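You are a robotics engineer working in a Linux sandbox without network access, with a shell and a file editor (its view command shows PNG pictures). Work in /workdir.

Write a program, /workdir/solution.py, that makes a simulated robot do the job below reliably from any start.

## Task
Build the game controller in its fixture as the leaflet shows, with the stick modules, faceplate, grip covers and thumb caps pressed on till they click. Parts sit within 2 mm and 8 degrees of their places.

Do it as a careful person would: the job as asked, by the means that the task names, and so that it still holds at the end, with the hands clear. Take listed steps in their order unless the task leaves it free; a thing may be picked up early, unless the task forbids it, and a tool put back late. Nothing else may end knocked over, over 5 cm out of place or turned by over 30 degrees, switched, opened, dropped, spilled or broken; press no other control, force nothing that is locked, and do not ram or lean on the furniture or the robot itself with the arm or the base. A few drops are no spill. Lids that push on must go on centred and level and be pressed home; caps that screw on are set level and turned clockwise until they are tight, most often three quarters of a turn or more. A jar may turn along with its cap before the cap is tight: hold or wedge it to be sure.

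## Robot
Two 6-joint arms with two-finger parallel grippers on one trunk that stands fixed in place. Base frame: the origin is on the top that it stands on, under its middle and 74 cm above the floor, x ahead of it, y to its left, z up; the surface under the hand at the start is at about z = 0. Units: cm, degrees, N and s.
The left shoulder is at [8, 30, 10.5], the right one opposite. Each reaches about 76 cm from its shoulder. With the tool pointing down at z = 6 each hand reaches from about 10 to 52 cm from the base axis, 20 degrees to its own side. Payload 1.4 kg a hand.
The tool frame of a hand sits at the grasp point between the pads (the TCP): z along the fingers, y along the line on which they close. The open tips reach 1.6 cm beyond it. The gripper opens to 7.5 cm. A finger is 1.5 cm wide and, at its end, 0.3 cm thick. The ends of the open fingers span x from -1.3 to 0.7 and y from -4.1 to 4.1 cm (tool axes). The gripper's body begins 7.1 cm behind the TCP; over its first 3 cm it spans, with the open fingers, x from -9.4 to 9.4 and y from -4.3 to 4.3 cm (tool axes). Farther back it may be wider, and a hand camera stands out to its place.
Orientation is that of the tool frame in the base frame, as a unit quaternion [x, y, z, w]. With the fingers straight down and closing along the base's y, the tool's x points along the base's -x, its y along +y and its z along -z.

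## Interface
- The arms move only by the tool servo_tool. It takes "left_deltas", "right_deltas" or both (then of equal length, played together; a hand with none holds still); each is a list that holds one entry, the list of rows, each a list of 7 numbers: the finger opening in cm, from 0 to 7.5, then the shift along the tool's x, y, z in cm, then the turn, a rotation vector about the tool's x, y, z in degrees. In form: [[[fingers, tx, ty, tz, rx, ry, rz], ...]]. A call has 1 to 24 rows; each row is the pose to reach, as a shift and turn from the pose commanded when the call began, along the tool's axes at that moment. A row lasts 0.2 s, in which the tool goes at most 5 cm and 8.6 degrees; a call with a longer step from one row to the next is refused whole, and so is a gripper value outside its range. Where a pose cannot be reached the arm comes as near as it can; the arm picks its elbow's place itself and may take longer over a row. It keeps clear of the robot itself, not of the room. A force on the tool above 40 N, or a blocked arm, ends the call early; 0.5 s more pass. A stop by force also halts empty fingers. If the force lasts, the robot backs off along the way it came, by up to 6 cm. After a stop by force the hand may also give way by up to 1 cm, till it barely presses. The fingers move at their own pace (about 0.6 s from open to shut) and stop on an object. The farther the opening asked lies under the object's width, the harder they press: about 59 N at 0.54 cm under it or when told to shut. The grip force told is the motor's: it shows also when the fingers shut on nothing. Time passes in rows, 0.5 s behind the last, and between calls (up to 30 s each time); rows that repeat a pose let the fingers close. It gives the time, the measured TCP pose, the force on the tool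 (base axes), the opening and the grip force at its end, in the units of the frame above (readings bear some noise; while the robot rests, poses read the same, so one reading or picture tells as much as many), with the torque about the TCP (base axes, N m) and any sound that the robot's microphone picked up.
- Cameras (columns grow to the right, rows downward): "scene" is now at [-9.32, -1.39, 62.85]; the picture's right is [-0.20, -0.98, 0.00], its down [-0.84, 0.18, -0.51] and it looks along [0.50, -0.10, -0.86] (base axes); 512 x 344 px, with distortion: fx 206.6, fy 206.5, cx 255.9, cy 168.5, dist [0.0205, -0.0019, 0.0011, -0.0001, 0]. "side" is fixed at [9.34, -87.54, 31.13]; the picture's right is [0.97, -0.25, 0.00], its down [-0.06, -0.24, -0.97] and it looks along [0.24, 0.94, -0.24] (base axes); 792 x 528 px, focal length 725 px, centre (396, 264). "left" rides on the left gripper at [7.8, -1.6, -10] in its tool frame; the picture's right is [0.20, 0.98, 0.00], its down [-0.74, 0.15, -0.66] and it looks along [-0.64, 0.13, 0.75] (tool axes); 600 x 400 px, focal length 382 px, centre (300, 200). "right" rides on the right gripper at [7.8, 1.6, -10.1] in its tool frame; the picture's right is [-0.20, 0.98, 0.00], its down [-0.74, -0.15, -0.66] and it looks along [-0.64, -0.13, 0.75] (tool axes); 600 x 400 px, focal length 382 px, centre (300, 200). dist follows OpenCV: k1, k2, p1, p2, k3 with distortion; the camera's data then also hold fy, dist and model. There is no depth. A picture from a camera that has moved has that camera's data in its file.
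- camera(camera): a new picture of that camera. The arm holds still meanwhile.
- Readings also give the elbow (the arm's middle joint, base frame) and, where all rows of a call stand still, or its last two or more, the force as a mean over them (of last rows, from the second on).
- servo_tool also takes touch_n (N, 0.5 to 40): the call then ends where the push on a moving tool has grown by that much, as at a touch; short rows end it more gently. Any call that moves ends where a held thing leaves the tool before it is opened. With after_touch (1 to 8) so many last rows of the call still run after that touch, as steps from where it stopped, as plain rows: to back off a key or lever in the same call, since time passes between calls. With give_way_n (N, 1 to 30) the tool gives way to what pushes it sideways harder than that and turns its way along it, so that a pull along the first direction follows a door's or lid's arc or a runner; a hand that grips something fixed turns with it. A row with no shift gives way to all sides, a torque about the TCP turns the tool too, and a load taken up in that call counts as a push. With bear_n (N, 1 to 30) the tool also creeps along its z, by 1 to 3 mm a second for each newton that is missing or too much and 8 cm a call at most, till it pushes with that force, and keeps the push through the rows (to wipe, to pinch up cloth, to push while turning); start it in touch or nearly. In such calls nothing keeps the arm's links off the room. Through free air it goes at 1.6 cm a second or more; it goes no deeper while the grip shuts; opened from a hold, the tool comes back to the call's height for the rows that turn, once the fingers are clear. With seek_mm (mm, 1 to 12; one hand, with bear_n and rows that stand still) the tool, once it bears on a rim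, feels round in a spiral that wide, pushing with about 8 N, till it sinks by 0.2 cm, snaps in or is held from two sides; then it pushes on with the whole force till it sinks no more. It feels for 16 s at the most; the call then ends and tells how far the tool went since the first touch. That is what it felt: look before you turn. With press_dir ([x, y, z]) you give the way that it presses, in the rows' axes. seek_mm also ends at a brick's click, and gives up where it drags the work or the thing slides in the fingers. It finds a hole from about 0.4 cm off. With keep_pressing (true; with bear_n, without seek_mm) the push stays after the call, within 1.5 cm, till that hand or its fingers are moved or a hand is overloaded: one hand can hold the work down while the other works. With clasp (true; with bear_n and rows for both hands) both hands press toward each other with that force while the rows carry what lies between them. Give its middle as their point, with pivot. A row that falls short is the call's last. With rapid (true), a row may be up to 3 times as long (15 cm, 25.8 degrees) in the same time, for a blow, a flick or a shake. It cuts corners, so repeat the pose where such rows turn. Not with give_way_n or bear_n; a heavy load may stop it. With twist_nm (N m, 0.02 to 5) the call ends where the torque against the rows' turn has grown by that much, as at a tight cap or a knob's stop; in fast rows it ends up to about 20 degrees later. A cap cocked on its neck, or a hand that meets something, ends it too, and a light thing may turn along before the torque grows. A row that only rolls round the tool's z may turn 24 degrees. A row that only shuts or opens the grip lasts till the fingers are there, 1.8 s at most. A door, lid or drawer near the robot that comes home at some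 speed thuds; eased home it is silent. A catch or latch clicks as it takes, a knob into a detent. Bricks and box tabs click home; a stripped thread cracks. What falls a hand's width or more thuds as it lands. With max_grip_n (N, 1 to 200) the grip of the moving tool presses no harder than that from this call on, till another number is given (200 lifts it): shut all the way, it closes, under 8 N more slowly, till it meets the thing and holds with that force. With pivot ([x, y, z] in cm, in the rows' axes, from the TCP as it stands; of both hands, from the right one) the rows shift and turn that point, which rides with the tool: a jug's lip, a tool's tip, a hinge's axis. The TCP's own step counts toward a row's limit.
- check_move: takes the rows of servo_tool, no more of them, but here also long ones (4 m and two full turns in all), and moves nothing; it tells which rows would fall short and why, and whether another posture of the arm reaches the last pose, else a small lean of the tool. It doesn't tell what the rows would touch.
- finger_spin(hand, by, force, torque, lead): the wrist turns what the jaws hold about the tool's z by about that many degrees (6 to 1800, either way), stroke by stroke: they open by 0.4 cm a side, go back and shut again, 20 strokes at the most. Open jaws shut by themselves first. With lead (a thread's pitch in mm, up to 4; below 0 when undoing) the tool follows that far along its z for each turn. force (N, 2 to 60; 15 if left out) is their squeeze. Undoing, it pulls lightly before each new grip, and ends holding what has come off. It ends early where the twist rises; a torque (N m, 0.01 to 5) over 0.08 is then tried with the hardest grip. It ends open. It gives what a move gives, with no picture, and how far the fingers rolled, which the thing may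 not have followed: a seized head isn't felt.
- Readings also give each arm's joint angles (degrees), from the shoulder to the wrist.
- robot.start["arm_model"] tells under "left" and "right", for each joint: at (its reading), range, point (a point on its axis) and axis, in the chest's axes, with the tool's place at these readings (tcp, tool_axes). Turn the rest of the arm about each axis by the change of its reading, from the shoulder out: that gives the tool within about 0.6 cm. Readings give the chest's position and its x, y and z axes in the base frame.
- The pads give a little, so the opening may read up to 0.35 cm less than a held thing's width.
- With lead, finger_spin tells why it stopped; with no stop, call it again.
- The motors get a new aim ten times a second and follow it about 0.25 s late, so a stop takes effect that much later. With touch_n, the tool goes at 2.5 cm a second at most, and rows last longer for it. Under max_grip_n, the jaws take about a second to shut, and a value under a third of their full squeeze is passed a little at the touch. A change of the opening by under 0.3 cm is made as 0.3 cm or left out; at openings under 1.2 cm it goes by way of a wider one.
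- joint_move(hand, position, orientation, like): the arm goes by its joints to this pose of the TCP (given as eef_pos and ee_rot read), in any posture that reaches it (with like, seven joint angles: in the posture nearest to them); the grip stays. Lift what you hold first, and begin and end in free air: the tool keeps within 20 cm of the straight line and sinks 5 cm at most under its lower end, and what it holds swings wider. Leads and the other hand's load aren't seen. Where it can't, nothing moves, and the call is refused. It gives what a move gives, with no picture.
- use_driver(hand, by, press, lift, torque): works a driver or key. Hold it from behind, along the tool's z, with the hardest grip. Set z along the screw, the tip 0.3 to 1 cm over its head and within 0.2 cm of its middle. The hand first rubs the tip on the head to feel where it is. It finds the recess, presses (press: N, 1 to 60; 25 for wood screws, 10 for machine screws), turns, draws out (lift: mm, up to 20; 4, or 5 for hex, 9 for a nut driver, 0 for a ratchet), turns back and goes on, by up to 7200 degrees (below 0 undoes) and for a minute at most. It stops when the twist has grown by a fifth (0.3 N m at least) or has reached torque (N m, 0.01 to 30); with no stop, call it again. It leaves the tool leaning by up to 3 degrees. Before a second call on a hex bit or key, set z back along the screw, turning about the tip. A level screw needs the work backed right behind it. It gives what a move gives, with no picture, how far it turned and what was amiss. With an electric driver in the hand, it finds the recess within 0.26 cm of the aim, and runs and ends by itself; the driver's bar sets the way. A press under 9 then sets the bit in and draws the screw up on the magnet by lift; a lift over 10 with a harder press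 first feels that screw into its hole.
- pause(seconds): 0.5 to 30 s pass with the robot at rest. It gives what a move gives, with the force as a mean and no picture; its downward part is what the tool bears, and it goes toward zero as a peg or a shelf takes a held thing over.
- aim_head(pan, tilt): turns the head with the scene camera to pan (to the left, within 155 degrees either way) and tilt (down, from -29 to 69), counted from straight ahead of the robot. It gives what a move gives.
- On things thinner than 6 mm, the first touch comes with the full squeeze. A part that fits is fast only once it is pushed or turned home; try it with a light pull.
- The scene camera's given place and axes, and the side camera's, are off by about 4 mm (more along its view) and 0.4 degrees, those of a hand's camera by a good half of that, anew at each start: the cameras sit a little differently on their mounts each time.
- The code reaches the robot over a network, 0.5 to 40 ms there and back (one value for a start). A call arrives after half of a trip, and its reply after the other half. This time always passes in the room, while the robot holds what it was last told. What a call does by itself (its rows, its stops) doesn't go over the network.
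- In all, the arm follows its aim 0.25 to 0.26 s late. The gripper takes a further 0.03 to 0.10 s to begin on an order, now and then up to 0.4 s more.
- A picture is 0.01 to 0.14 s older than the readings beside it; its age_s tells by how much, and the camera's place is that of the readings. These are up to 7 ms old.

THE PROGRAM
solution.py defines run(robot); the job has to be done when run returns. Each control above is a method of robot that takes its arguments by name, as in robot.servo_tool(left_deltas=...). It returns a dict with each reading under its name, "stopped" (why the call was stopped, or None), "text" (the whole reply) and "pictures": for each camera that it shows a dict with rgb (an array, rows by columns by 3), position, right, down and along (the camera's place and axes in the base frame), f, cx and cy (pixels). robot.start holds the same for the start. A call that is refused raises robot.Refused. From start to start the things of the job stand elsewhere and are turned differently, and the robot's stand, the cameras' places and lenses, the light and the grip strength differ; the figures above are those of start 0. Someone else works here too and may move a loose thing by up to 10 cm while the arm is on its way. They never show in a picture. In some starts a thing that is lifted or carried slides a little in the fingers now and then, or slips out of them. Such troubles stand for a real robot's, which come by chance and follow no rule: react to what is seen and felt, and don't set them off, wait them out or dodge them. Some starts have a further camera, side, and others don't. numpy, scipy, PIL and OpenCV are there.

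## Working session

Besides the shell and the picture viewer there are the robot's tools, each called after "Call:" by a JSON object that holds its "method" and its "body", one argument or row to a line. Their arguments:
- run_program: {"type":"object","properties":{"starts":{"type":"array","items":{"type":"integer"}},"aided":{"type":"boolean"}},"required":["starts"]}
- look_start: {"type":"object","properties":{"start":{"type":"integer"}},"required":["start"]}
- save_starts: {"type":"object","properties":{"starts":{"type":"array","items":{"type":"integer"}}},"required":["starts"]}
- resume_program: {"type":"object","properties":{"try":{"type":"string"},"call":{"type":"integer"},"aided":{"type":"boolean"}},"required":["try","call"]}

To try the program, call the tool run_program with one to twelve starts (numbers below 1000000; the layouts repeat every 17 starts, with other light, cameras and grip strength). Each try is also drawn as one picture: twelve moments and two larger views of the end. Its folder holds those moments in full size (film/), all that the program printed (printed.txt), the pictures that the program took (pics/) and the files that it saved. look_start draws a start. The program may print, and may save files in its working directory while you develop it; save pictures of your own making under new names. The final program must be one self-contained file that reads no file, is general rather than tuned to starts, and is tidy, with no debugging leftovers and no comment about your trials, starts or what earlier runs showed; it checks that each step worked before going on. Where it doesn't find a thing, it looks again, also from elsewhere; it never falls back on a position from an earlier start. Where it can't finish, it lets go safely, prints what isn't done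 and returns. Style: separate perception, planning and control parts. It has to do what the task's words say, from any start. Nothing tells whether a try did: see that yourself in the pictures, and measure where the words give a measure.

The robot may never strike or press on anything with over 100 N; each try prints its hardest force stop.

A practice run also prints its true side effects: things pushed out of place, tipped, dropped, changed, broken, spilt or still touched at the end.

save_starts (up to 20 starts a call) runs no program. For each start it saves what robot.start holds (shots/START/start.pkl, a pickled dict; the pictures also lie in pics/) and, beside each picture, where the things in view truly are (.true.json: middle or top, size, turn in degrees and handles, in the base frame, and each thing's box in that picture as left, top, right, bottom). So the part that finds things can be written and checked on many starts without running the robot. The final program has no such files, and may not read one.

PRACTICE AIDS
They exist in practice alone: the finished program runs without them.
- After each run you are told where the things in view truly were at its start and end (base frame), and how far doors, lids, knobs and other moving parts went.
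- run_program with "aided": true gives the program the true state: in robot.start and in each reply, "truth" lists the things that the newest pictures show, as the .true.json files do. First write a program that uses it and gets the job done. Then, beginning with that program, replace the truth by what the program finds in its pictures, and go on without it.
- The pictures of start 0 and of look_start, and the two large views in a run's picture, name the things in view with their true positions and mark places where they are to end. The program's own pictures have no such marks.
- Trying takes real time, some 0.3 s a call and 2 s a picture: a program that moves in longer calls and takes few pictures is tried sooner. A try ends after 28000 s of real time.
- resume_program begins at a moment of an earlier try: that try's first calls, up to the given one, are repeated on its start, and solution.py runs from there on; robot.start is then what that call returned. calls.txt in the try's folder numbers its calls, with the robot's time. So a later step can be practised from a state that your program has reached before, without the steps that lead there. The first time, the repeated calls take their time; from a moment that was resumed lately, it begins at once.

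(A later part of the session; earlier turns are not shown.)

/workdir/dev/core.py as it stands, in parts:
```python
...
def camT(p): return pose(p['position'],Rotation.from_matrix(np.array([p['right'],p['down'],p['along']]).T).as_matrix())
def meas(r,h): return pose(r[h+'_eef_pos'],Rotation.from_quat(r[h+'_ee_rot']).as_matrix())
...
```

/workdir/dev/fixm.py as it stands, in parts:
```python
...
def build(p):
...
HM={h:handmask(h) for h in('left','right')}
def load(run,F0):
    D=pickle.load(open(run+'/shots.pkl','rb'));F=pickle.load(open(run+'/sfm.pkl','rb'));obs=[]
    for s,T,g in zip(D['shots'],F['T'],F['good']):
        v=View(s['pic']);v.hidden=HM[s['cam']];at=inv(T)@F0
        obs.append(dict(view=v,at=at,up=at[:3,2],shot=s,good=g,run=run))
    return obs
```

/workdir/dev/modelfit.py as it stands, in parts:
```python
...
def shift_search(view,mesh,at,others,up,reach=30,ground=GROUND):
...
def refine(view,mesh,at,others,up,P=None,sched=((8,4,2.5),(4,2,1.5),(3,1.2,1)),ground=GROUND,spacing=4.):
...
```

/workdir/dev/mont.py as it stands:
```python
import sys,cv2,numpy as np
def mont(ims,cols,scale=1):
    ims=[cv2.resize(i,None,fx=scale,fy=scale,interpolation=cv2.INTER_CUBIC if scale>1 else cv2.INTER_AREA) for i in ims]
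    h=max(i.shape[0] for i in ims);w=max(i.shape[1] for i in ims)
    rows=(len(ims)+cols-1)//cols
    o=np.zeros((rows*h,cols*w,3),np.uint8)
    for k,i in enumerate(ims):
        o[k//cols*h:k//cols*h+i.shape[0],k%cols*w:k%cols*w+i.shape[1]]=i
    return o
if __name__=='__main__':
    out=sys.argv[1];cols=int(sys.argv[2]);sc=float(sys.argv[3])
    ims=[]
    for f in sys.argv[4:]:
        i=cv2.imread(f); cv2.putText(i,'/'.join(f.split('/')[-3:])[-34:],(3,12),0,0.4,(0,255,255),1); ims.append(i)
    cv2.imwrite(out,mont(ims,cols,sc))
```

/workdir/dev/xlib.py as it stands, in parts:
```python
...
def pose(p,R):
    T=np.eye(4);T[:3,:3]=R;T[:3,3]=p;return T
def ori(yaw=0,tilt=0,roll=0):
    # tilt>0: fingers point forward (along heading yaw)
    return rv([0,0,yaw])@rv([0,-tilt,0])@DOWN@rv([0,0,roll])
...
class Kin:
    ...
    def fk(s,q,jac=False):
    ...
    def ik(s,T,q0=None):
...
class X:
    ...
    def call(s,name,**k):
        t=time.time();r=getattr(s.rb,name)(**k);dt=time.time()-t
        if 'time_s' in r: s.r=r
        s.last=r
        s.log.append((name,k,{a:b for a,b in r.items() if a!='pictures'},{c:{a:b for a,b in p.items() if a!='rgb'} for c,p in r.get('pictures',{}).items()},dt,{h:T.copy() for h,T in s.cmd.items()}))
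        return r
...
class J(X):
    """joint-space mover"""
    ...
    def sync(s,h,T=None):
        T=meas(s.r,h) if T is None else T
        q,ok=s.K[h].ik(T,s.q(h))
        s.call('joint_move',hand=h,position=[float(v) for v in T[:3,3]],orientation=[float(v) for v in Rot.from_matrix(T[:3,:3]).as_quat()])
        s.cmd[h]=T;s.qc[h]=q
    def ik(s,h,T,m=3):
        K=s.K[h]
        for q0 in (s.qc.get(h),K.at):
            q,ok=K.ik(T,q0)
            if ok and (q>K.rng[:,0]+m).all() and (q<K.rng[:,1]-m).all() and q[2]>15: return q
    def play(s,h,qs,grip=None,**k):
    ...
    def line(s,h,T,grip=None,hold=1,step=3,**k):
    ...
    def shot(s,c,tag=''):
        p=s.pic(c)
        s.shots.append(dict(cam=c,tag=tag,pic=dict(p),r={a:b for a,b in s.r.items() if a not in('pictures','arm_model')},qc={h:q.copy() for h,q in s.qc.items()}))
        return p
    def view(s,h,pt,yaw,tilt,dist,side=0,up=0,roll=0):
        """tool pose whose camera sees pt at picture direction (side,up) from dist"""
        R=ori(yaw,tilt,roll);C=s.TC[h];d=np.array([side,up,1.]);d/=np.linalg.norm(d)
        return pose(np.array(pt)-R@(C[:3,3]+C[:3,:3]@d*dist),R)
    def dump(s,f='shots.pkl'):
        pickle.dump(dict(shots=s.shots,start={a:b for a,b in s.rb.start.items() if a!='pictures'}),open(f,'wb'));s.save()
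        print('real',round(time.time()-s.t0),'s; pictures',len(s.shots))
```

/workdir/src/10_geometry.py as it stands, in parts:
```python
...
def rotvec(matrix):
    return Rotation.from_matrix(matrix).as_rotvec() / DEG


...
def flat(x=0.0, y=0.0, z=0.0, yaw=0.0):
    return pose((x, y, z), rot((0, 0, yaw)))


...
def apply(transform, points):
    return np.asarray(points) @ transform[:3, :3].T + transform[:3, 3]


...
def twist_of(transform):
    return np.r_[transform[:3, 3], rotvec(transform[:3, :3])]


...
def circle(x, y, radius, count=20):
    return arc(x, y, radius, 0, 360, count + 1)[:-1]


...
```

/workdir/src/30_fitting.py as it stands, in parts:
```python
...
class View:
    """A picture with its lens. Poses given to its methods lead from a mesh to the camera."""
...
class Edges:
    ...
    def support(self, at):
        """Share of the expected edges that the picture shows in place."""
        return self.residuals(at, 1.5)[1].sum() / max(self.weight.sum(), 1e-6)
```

View /workdir/dev/v/a.png

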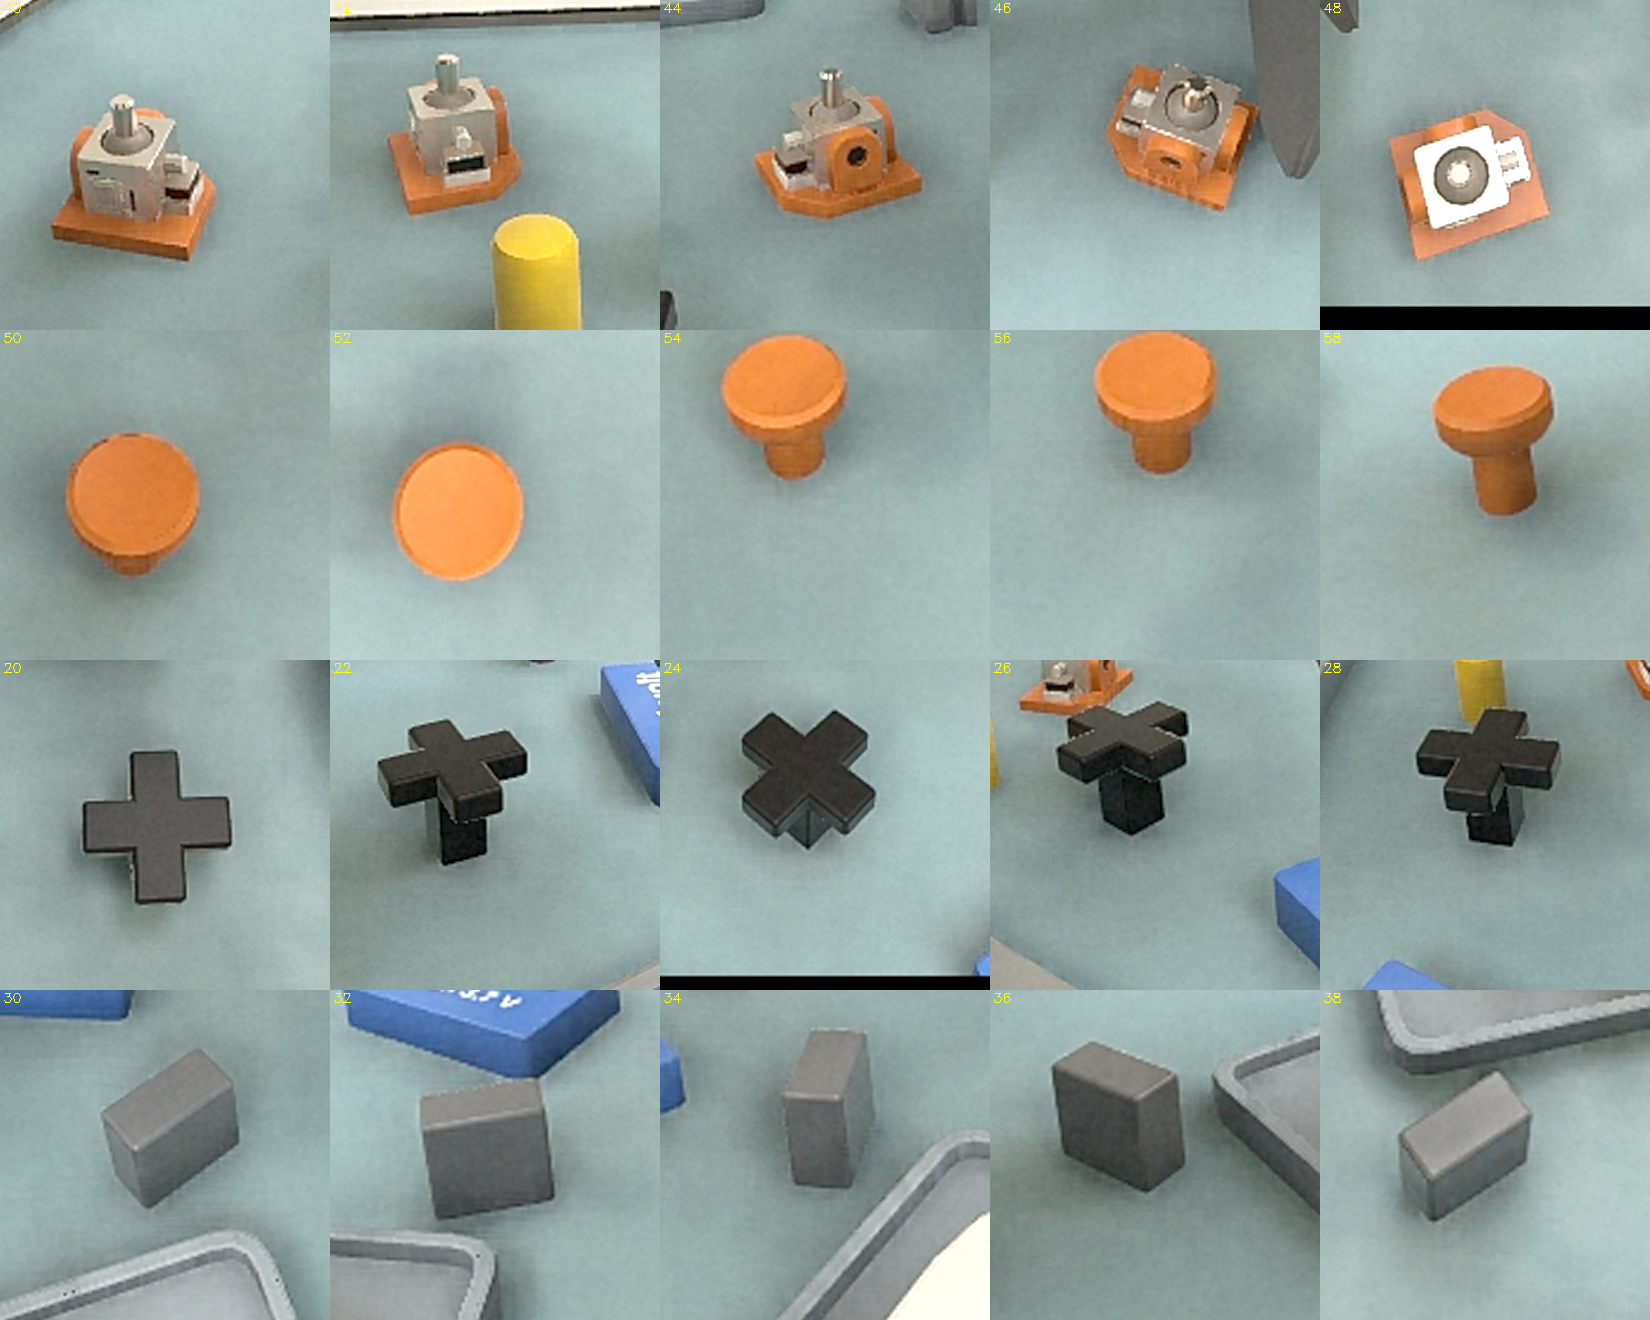

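```bash
cd /workdir/dev && cat mk.sh && cat > exp/e6.py <<'EOF'
def run(robot):
    x=J(robot)
    for h in('left','right'): x.sync(h)
    home={h:x.cmd[h].copy() for h in x.cmd}
    s0=abs(robot.start['head pan, tilt'][0]+11.8)<.1
    h,sg=('right',-1) if s0 else ('left',1)
    F=np.array([32.,-6 if s0 else 4,2.5])
    T=x.view(h,F,-sg*30,0,17,0,-.15)
    print(T[:3,3],x.ik(h,T))
    x.line(h,T,hold=3);q0=x.qc[h].copy()
    x.shot(h,(-1,0))
    for j in range(6):
        seq=list(np.arange(1,13)*.2)+list(2.4-np.arange(1,25)*.2)+list(-2.4+np.arange(1,25)*.1)
        for a in seq:
            q=q0.copy();q[j]+=a
            x.play(h,[q,q]);x.shot(h,(j,a))
    T=x.view(h,[56,F[1],10],-sg*25,35,28,0,-.2);print(T[:3,3],x.ik(h,T))
    x.line(h,T,hold=2);x.shot(h,'leaf')
    x.line(h,home[h])
    x.dump()
EOF
./mk.sh e6
```

```text
#!/bin/bash
cat /workdir/dev/xlib.py /workdir/dev/exp/$1.py > /workdir/solution.py
```

Call:
{"method": "run_program", "body": {
  "starts": [0,9]
}}

```text
start 0: the program ran to its end; ended at 352 s after 727 calls; force stops 0; side effects: none; picture: runs/009_start0/film.png
truly, at the start (base frame, cm): battery pack middle [43.4, -12.3, 0.5], turned -24.0 degrees; main circuit board middle [41.6, 17.2, 1.8], turned -90.0 degrees; rumble motor middle [19.7, 21.7, 0.7], turned 141.0 degrees; shoulder button middle [41.1, 28.2, 1.1], turned -147.0 degrees; rumble motor middle [26.4, 32.1, 0.7], turned 128.0 degrees; shoulder button middle [50.0, 6.1, 0.8], turned 97.0 degrees; yellow face button middle [42.1, -2.3, 0.9], turned -110.0 degrees; red face button middle [20.4, -33.1, 0.9], turned -147.0 degrees; blue face button middle [31.4, -22.1, 1.3], turned 135.0 degrees; green face button middle [30.3, -28.2, 1.3], turned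 12.0 degrees; direction pad middle [43.0, -6.2, 1.0], turned 174.0 degrees; centre button middle [45.0, -17.5, 0.8], turned 21.0 degrees; white faceplate middle [40.9, -29.2, 1.5], turned -90.0 degrees; orange stick module middle [46.7, -0.8, 1.1], turned -163.0 degrees; orange thumb cap middle [18.0, -6.2, 0.9], turned 178.0 degrees; left grip cover middle [33.8, 20.7, 1.4], turned 116.0 degrees
truly, at the end (base frame, cm): battery pack middle [43.4, -12.3, 0.5], turned -24.0 degrees; main circuit board middle [41.6, 17.2, 1.8], turned -90.0 degrees; rumble motor middle [19.7, 21.7, 0.7], turned 141.0 degrees; shoulder button middle [41.1, 28.2, 1.1], turned -147.0 degrees; rumble motor middle [26.4, 32.1, 0.7], turned 128.0 degrees; shoulder button middle [50.0, 6.1, 0.8], turned 97.0 degrees; yellow face button middle [42.1, -2.3, 0.9], turned -110.0 degrees; red face button middle [20.4, -33.1, 0.9], turned -147.0 degrees; blue face button middle [31.4, -22.1, 1.3], turned 135.0 degrees; green face button middle [30.3, -28.2, 1.3], turned 12.0 degrees; direction pad middle [43.0, -6.2, 1.0], turned 174.0 degrees; centre button middle [45.0, -17.5, 0.8], turned 21.0 degrees; white faceplate middle [40.9, -29.2, 1.5], turned -90.0 degrees; orange stick module middle [46.7, -0.8, 1.1], turned -163.0 degrees; orange thumb cap middle [18.0, -6.2, 0.9], turned 178.0 degrees; left grip cover middle [33.8, 20.7, 1.4], turned 116.0 degrees
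[30.79140382 -6.34345195  6.68204672] [42.1073193  26.02989929 85.74133613 68.2334934  90.0045865  12.11021569]
[ 43.7393105  -10.31891429  18.2209167 ] [27.95067793 12.06641787 82.31530387 50.65913567 91.69893069  2.41981297]
real 200 s; pictures 362

start 9: the program ran to its end; ended at 343 s after 727 calls; force stops 0; side effects: none; picture: runs/009_start9/film.png
truly, at the start (base frame, cm): battery pack middle [44.7, 8.5, 0.5], turned 56.0 degrees; main circuit board middle [42.4, 25.4, 1.8], turned -97.0 degrees; rumble motor middle [18.3, 31.0, 0.7], turned -59.0 degrees; shoulder button middle [24.0, 43.4, 0.8], turned 178.0 degrees; rumble motor middle [29.0, 26.4, 1.1], turned -160.0 degrees; shoulder button middle [40.1, -0.2, 0.8], turned 77.0 degrees; yellow face button middle [30.7, -8.3, 0.9], turned 177.0 degrees; red face button middle [11.6, -16.9, 0.9], turned -111.0 degrees; blue face button middle [49.9, 6.4, 0.9], turned 180.0 degrees; green face button middle [15.2, -21.6, 0.9], turned 133.0 degrees; direction pad middle [44.2, 1.5, 1.0], turned -96.0 degrees; centre button middle [33.2, -33.5, 0.8], turned 87.0 degrees; white faceplate middle [40.9, -19.2, 1.5], turned -90.0 degrees; orange stick module middle [17.9, 0.9, 1.1], turned 166.0 degrees; orange thumb cap middle [29.9, -18.4, 1.3], turned -32.0 degrees; left grip cover middle [32.7, 19.4, 1.4], turned 70.0 degrees
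truly, at the end (base frame, cm): battery pack middle [44.7, 8.5, 0.5], turned 56.0 degrees; main circuit board middle [42.4, 25.4, 1.8], turned -97.0 degrees; rumble motor middle [18.3, 31.0, 0.7], turned -59.0 degrees; shoulder button middle [24.0, 43.4, 0.8], turned 178.0 degrees; rumble motor middle [29.0, 26.4, 1.1], turned -160.0 degrees; shoulder button middle [40.1, -0.2, 0.8], turned 77.0 degrees; yellow face button middle [30.7, -8.3, 0.9], turned 177.0 degrees; red face button middle [11.6, -16.9, 0.9], turned -111.0 degrees; blue face button middle [49.9, 6.4, 0.9], turned 180.0 degrees; green face button middle [15.2, -21.6, 0.9], turned 133.0 degrees; direction pad middle [44.2, 1.5, 1.0], turned -96.0 degrees; centre button middle [33.2, -33.5, 0.8], turned 87.0 degrees; white faceplate middle [40.9, -19.2, 1.5], turned -90.0 degrees; orange stick module middle [17.9, 0.9, 1.1], turned 166.0 degrees; orange thumb cap middle [29.9, -18.4, 1.3], turned -32.0 degrees; left grip cover middle [32.7, 19.4, 1.4], turned 70.0 degrees
[31.04885609  4.3174054   6.79851962] [44.01933598 29.60276344 80.11974398 70.27460301 90.00014689 14.01623001]
[43.9113792   8.35440123 18.47571897] [30.47201215 14.76512894 78.31963758 52.03575792 93.13468611  4.48400931]
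real 201 s; pictures 362
```

```bash
cd /workdir/dev && cat > plot.py <<'EOF'
import cv2,numpy as np
COL=[(0,0,220),(0,150,0),(220,0,0),(0,150,220),(180,0,180),(150,150,0),(0,0,0)]
def plot(series,title='',w=420,h=300,lines=True):
    im=np.full((h,w,3),255,np.uint8)
    X=np.concatenate([np.asarray(s[0],float) for s in series]);Y=np.concatenate([np.asarray(s[1],float) for s in series])
    x0,x1,y0,y1=X.min(),X.max()+1e-9,Y.min(),Y.max()+1e-9
    f=lambda x,y:np.c_[45+(np.asarray(x)-x0)/(x1-x0)*(w-55),h-20-(np.asarray(y)-y0)/(y1-y0)*(h-40)].astype(np.int32)
    def ticks(a,b):
        s=10**np.floor(np.log10((b-a)/2));s*=5 if (b-a)/s>14 else 2 if (b-a)/s>7 else 1
        return np.arange(np.ceil(a/s),np.floor(b/s)+1)*s
    for t in ticks(x0,x1):
        p=f([t,t],[y0,y1]);cv2.line(im,tuple(p[0]),tuple(p[1]),(220,220,220));cv2.putText(im,f'{t:.4g}',(p[0][0]-8,h-5),0,.35,(0,0,0))
    for t in ticks(y0,y1):
        p=f([x0,x1],[t,t]);cv2.line(im,tuple(p[0]),tuple(p[1]),(220,220,220));cv2.putText(im,f'{t:.4g}',(2,p[0][1]+3),0,.35,(0,0,0))
    for k,s in enumerate(series):
        p=f(s[0],s[1])
        if lines: cv2.polylines(im,[p],False,COL[k%7],1,cv2.LINE_AA)
        for q in p: cv2.circle(im,tuple(q),1 if lines else 2,COL[k%7],-1)
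    cv2.putText(im,title,(50,13),0,.45,(0,0,0));return im
EOF
cat > a6.py <<'EOF'
from fixm import *
from xlib import Kin
from plot import plot
Z=pickle.load(open('fix4.pkl','rb'));p=Z[0] if isinstance(Z,(tuple,list)) else Z['p']
mesh=build(p);IDX=[0,1,3,4,5,6]
def bestq(K,r,h):
    q=np.array(r[h+'_joint angles'])[IDX];M=meas(r,h)
    C,J=K.fk(q,True);e=np.r_[M[:3,3]-C[:3,3],rotvec(M[:3,:3]@C[:3,:3].T)];J=J*np.r_[[DEG]*3,1,1,1][:,None]
    w=1/np.array([.012]*3+[.06]*3)**2
    return q+np.linalg.solve((J.T*w)@J+np.eye(6)/.03**2,(J.T*w)@e)
out={}
for run,y in(('009_start0',-6),('009_start9',4)):
    D=pickle.load(open(f'../runs/{run}/shots.pkl','rb'));S=D['shots'][:-1];h=S[0]['cam'];st=D['start']
    K=Kin(st['arm_model'][h],np.array(st['chest position']));F=flat(30.6,y,0,0);R=[]
    TC=inv(meas(S[0]['r'],h))@camT(S[0]['pic'])
    for i,s in enumerate(S):
        v=View(s['pic']);v.hidden=HM[h];T=camT(s['pic']);at=inv(T)@F
        if i==0:
            for k in range(3):
                at=shift_search(v,mesh,at,[],at[:3,2],60);at,E,H=refine(v,mesh,at,[],at[:3,2],sched=((14,8,4),(8,4,2.5),(4,2,1.5)))
            at0=at
        at,E,H=refine(v,mesh,at,[],at[:3,2]);F=T@at
        R.append(dict(tag=s['tag'],qc=s['qc'][h],q=bestq(K,s['r'],h),at=at,sup=E.support(at),r=s['r'],T=T))
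    print(run,np.mean([r['sup'] for r in R]),min(r['sup'] for r in R),twist_of(F))
    out[run]=(R,h,st,TC)
pickle.dump(out,open('a6.pkl','wb'))
EOF
python3 a6.py; cat > a6b.py <<'EOF'
from core import *
from xlib import Kin
from plot import plot
O=pickle.load(open('a6.pkl','rb'));ims=[]
for run,(R,h,st,TC) in O.items():
    K=Kin(st['arm_model'][h],np.array(st['chest position']))
    F=R[0]['T']@R[0]['at'];I1=[];I2=[]
    for r in R:
        T=F@inv(r['at'])@inv(TC);r['qt']=K.ik(T,r['q'])[0]
    for j in range(6):
        Q=[r for r in R if r['tag'][0]==j];a=np.array([r['tag'][1] for r in Q]);q0=R[0]['qc'][j]
        I1.append(plot([(a,[r['q'][j]-q0 for r in Q]),(a,[r['qt'][j]-q0 for r in Q])],f'J{j+1} cmd -> read(red), true(green)',300,260))
        I2.append(plot([([r['qc'][j]-r['q'][j] for r in Q],[r['qt'][j]-r['q'][j] for r in Q])],f'J{j+1} cmd-read -> true-read',300,220))
    ims+=I1+I2
cv2.imwrite('v/a.png',mont(ims,6))
EOF
python3 a6b.py
```

```text
009_start0 0.30891292518083774 0.2872162282502803 [31.353 -8.136  0.636  0.    -0.526 -1.099]
009_start9 0.824733691754502 0.8008018908937021 [31.619  4.464 -0.064  1.25   1.344 -0.079]
```

View /workdir/dev/v/a.png

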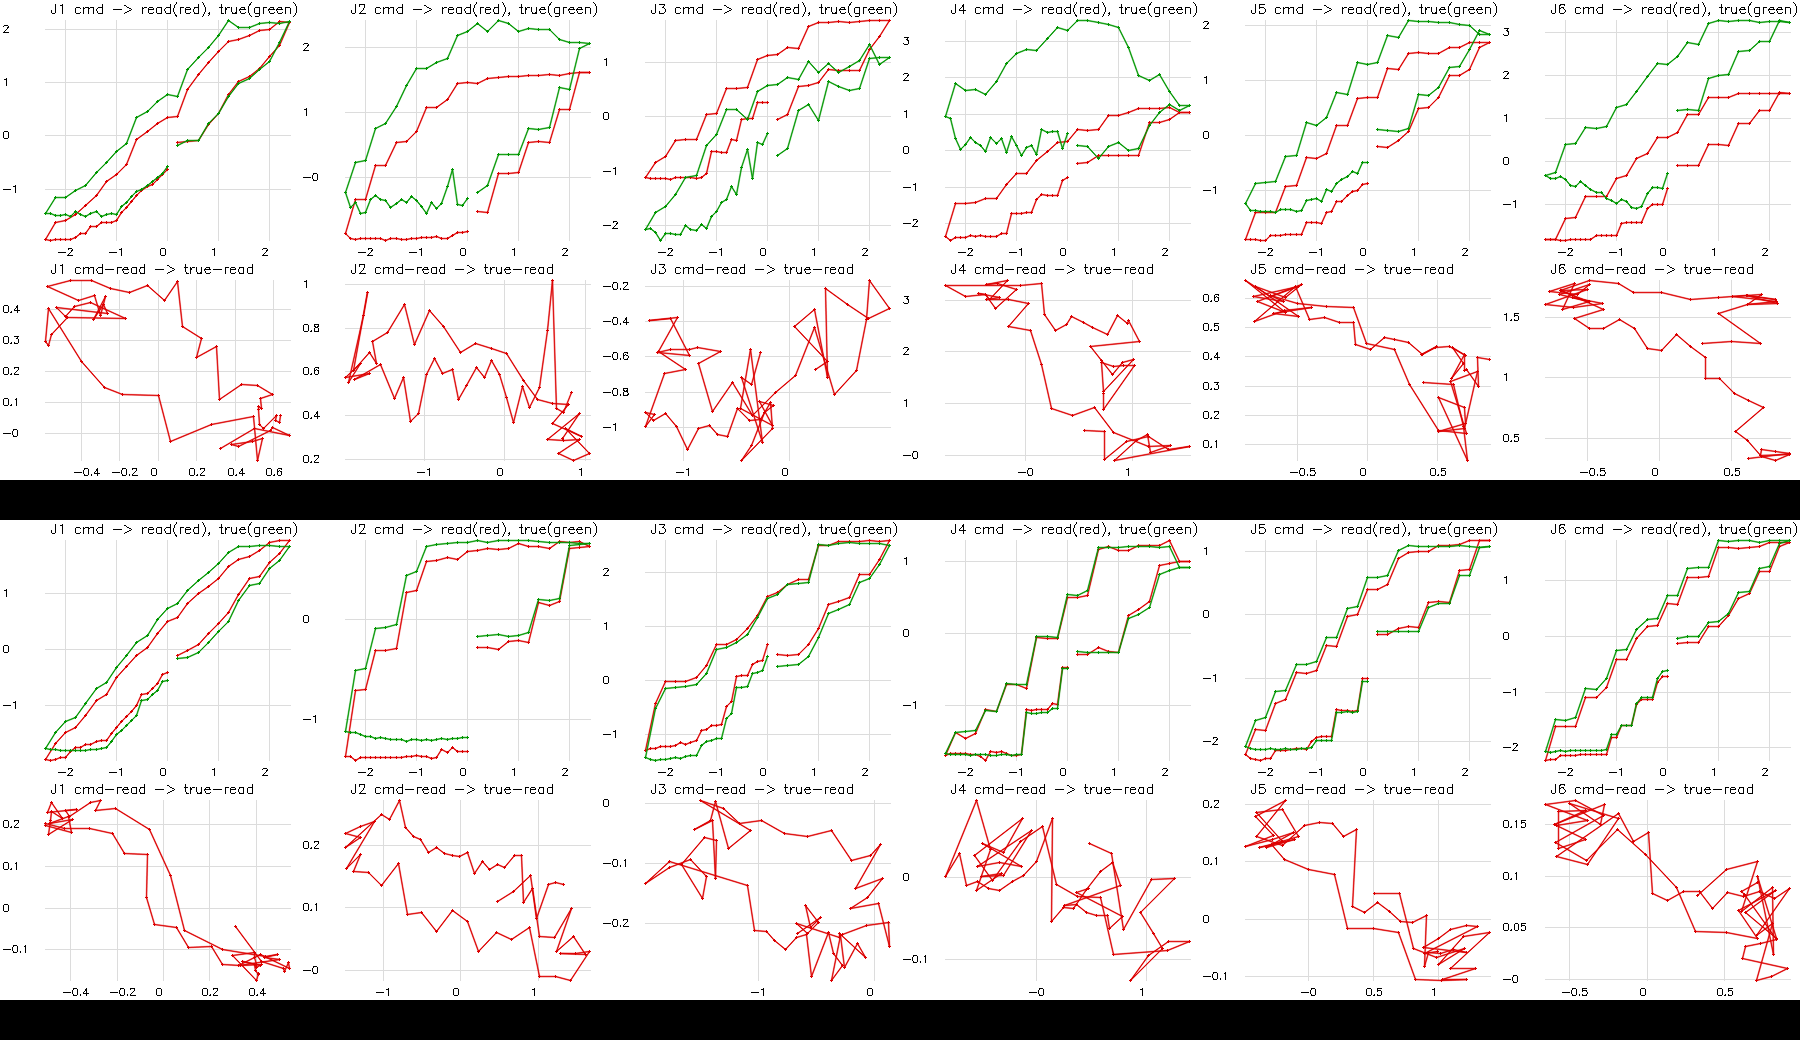

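```bash
cd /workdir/dev && cat >> xlib.py <<'EOF'
def finq(K,r,h):
    q=np.array(r[h+'_joint angles'])[[0,1,3,4,5,6]];M=meas(r,h)
    C,Jm=K.fk(q,True);e=np.r_[M[:3,3]-C[:3,3],np.degrees(Rot.from_matrix(M[:3,:3]@C[:3,:3].T).as_rotvec())];Jm=Jm*np.r_[[np.pi/180]*3,1,1,1][:,None]
    w=1/np.array([.012]*3+[.06]*3)**2
    return q+np.linalg.solve((Jm.T*w)@Jm+np.eye(6)/.03**2,(Jm.T*w)@e)
def raw(x,Q,**k):
    """Q: {hand: [q rows]} one row each"""
    a={}
    for h,qs in Q.items():
        I=np.linalg.inv(x.cmd[h]);Ts=[x.K[h].fk(q) for q in qs]
        a[h+'_deltas']=[[[float(v) for v in [x.grip[h],*(I@T)[:3,3],*np.degrees(Rot.from_matrix((I@T)[:3,:3]).as_rotvec())]] for T in Ts]]
        x.cmd[h]=Ts[-1];x.qc[h]=np.array(qs[-1])
    r=x.call('servo_tool',**a,**k)
    ex=[l for l in r['text'].split('\n') if not l.startswith(('left_','right_','chest','head','time_s','right joints','left joints'))]
    if ex: print(r['time_s'],ex)
    return r
EOF
cat > exp/e7.py <<'EOF'
def run(robot):
    x=J(robot);H=('left','right');rg=np.random.default_rng(0)
    for h in H: x.sync(h)
    for h,sg in(('left',1),('right',-1)): x.line(h,pose([31,sg*12,7.5],ori(-sg*30,5,0)),hold=2)
    q0={h:x.qc[h].copy() for h in H};L=[]
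    Q=lambda:{h:finq(x.K[h],x.r,h) for h in H}
    e=[]
    for s in(1,-1,1,-1):
        raw(x,{h:[q0[h]+s*k*.5*np.array([1,1,1,-1,1,1]) for k in(0,1,2,3,4,5,5)] for h in H},rapid=True);q=Q();e.append({h:x.qc[h]-q[h] for h in H})
    bias={h:np.mean([a[h] for a in e],0) for h in H};L.append(('bias',e))
    db=np.array([.55,1.4,.8,.9,.75,.7])
    for n in range(60):
        t={h:q0[h]+rg.uniform(-.6,.6,6) for h in H};sg={h:rg.choice([-1,1],6) for h in H}
        amp=[(2.8,1.2),(2.2,1.2),(3.4,1.4)][n%3];N=(10,20)[n//3%2]
        raw(x,{h:[t[h]+bias[h]+sg[h]*db*a*(-1)**k for k,a in enumerate(np.linspace(*amp,N))]+[t[h]+bias[h]] for h in H},rapid=True)
        L.append(('dither',n%6,t,Q(),sg))
    for n in range(260):
        q=Q();A={h:np.where(np.abs(q[h]-q0[h])>1,np.sign(q0[h]-q[h]),rg.choice([-1,1],6))*rg.uniform(1,3.2,6)*db for h in H}
        w=1+n%2
        raw(x,{h:[q[h]+bias[h]]+[q[h]+bias[h]+A[h]]*w+[q[h]+bias[h]] for h in H},rapid=True)
        L.append(('pulse',w,q,Q(),A))
    pickle.dump(L,open('L.pkl','wb'));x.dump()
EOF
./mk.sh e7
```

```text
(no output)
```

Call:
{"method": "run_program", "body": {
  "starts": [9]
}}

```text
start 9: the program ran to its end; ended at 560 s after 328 calls; force stops 0; side effects: none; picture: runs/010_start9/film.png
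truly, at the start (base frame, cm): battery pack middle [44.7, 8.5, 0.5], turned 56.0 degrees; main circuit board middle [42.4, 25.4, 1.8], turned -97.0 degrees; rumble motor middle [18.3, 31.0, 0.7], turned -59.0 degrees; shoulder button middle [24.0, 43.4, 0.8], turned 178.0 degrees; rumble motor middle [29.0, 26.4, 1.1], turned -160.0 degrees; shoulder button middle [40.1, -0.2, 0.8], turned 77.0 degrees; yellow face button middle [30.7, -8.3, 0.9], turned 177.0 degrees; red face button middle [11.6, -16.9, 0.9], turned -111.0 degrees; blue face button middle [49.9, 6.4, 0.9], turned 180.0 degrees; green face button middle [15.2, -21.6, 0.9], turned 133.0 degrees; direction pad middle [44.2, 1.5, 1.0], turned -96.0 degrees; centre button middle [33.2, -33.5, 0.8], turned 87.0 degrees; white faceplate middle [40.9, -19.2, 1.5], turned -90.0 degrees; orange stick module middle [17.9, 0.9, 1.1], turned 166.0 degrees; orange thumb cap middle [29.9, -18.4, 1.3], turned -32.0 degrees; left grip cover middle [32.7, 19.4, 1.4], turned 70.0 degrees
truly, at the end (base frame, cm): battery pack middle [44.7, 8.5, 0.5], turned 56.0 degrees; main circuit board middle [42.4, 25.4, 1.8], turned -97.0 degrees; rumble motor middle [18.3, 31.0, 0.7], turned -59.0 degrees; shoulder button middle [24.0, 43.4, 0.8], turned 178.0 degrees; rumble motor middle [29.0, 26.4, 1.1], turned -160.0 degrees; shoulder button middle [40.1, -0.2, 0.8], turned 77.0 degrees; yellow face button middle [30.7, -8.3, 0.9], turned 177.0 degrees; red face button middle [11.6, -16.9, 0.9], turned -111.0 degrees; blue face button middle [49.9, 6.4, 0.9], turned 180.0 degrees; green face button middle [15.2, -21.6, 0.9], turned 133.0 degrees; direction pad middle [44.2, 1.5, 1.0], turned -96.0 degrees; centre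 button middle [33.2, -33.5, 0.8], turned 87.0 degrees; white faceplate middle [40.9, -19.2, 1.5], turned -90.0 degrees; orange stick module middle [17.9, 0.9, 1.1], turned 166.0 degrees; orange thumb cap middle [29.9, -18.4, 1.3], turned -32.0 degrees; left grip cover middle [32.7, 19.4, 1.4], turned 70.0 degrees
real 136 s; pictures 0
```

```bash
cd /workdir/dev && cat > a7.py <<'EOF'
from core import *
from plot import plot
L=pickle.load(open('../runs/010_start9/L.pkl','rb'));ims=[]
for h in('left','right'):
    print(h,'lag',np.array([e[h] for e in L[0][1]]))
    for k in range(6):
        E=np.array([l[3][h]-l[2][h] for l in L if l[0]=='dither' and l[1]==k]);S=np.array([l[4][h] for l in L if l[0]=='dither' and l[1]==k])
        print(k,E.mean(0),E.std(0),((E-E.mean(0))*S).mean(0))
    for j in range(6):
        ims.append(plot([([l[4][h][j] for l in L if l[0]=='pulse' and l[1]==w],[l[3][h][j]-l[2][h][j] for l in L if l[0]=='pulse' and l[1]==w]) for w in(1,2)],f'{h} J{j+1}',300,330,False))
cv2.imwrite('v/a.png',mont(ims,6))
G=pickle.load(open('../runs/010_start9/log.pkl','rb'));print(np.diff([g[2]['time_s'] for g in G])[[10,11,12,13,14,15,-1,-2,-3]])
EOF
python3 a7.py
```

```text
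left lag [[ 0.366  0.971  0.692 -0.512  0.579  0.42 ]
 [-0.344 -1.312 -1.049  0.766 -0.556 -0.651]
 [ 0.376  1.057  0.489 -0.475  0.675  0.627]
 [-0.249 -1.185 -1.188  0.695 -0.544 -0.656]]
0 [ 0.048  0.048 -0.082  0.213  0.033 -0.079] [0.165 0.203 0.184 0.128 0.179 0.257] [0.053 0.125 0.06  0.01  0.063 0.063]
1 [ 0.07   0.023  0.044  0.18   0.114 -0.11 ] [0.119 0.324 0.255 0.124 0.139 0.183] [-0.004  0.28   0.133  0.027  0.018  0.063]
2 [ 0.01  -0.079  0.077  0.101  0.018 -0.058] [0.117 0.172 0.359 0.186 0.08  0.11 ] [-0.035 -0.029  0.173  0.048  0.07  -0.001]
3 [ 0.003 -0.078  0.027  0.067  0.066 -0.075] [0.093 0.259 0.241 0.168 0.069 0.132] [-0.022  0.129 -0.028  0.008  0.04   0.063]
4 [ 0.069 -0.103 -0.021  0.105  0.077 -0.066] [0.104 0.236 0.259 0.135 0.144 0.122] [ 0.026  0.167 -0.17   0.04  -0.027 -0.037]
5 [ 0.051 -0.122  0.06   0.141  0.037 -0.043] [0.118 0.204 0.146 0.16  0.082 0.105] [ 0.016 -0.096 -0.017 -0.035 -0.011 -0.007]
right lag [[ 0.457  0.804  0.795 -0.631  0.532  0.437]
 [-0.433 -1.205 -1.096  0.486 -0.645 -0.673]
 [ 0.489  1.161  0.282 -0.101  0.532  0.448]
 [-0.476 -1.237 -1.026  0.579 -0.634 -0.373]]
0 [-0.019 -0.094  0.031  0.1   -0.069 -0.077] [0.194 0.311 0.341 0.132 0.133 0.227] [0.007 0.218 0.249 0.059 0.029 0.113]
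1 [ 0.031 -0.016 -0.048  0.066 -0.078 -0.045] [0.109 0.242 0.292 0.138 0.079 0.181] [0.017 0.19  0.113 0.012 0.041 0.072]
2 [ 0.072 -0.083  0.088  0.005 -0.005 -0.043] [0.192 0.265 0.335 0.222 0.115 0.164] [-0.073 -0.061 -0.126 -0.074 -0.006 -0.049]
3 [ 0.014 -0.045 -0.048  0.025 -0.033 -0.031] [0.094 0.223 0.238 0.17  0.088 0.129] [ 0.027  0.002 -0.009  0.047  0.02   0.036]
4 [ 0.03  -0.045  0.046 -0.048 -0.019 -0.018] [0.101 0.132 0.218 0.132 0.077 0.078] [-0.051  0.098 -0.021  0.012  0.06  -0.017]
5 [-0.    -0.1    0.042  0.001 -0.058 -0.093] [0.128 0.23  0.279 0.107 0.093 0.087] [ 0.069 -0.086 -0.019  0.015 -0.075 -0.038]
[4.7 4.8 4.7 2.7 2.7 2.7 1.4 1.2 1.4]
```

View /workdir/dev/v/a.png

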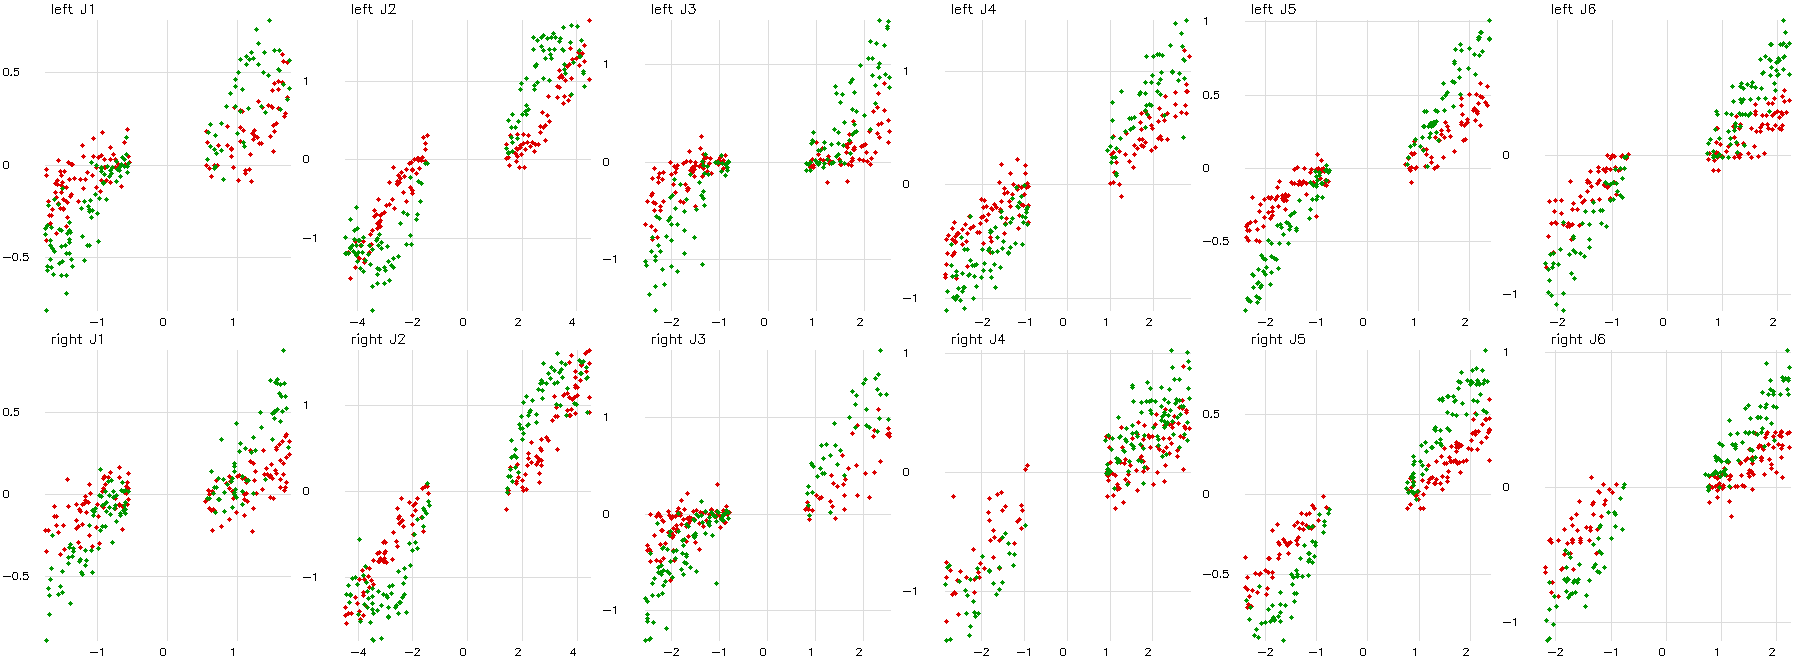

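```bash
cd /workdir/dev && cat > lay.py <<'EOF'
from core import *
ims=[]
for s in range(17):
    st=pickle.load(open(f'../shots/{s}/start.pkl','rb'));p=st['pictures']['scene'];T=camT(p)
    k=3.4;ys=np.arange(85,-100,-1/k);xs=np.arange(78,-6,-1/k);Y,X=np.meshgrid(ys,xs)
    c=apply(inv(T),np.stack([X,Y,0*X],-1));u=c[...,:2]/c[...,2:];r2=(u**2).sum(-1,keepdims=True);d=p.get('dist',[0]*5)
    px=u*(1+d[0]*r2+d[1]*r2**2)*p['f']+[p['cx']-.5,p['cy']-.5]
    im=cv2.remap(p['rgb'][...,::-1].copy(),px.astype(np.float32),None,cv2.INTER_CUBIC)
    cv2.putText(im,str(s),(3,16),0,.6,(0,0,255),2)
    for y in range(-80,81,20): cv2.putText(im,str(y),(int((85-y)*k)-8,im.shape[0]-3),0,.35,(0,255,255))
    ims.append(im)
cv2.imwrite('v/a.png',mont(ims,3))
EOF
python3 lay.py
```

```text
(no output)
```

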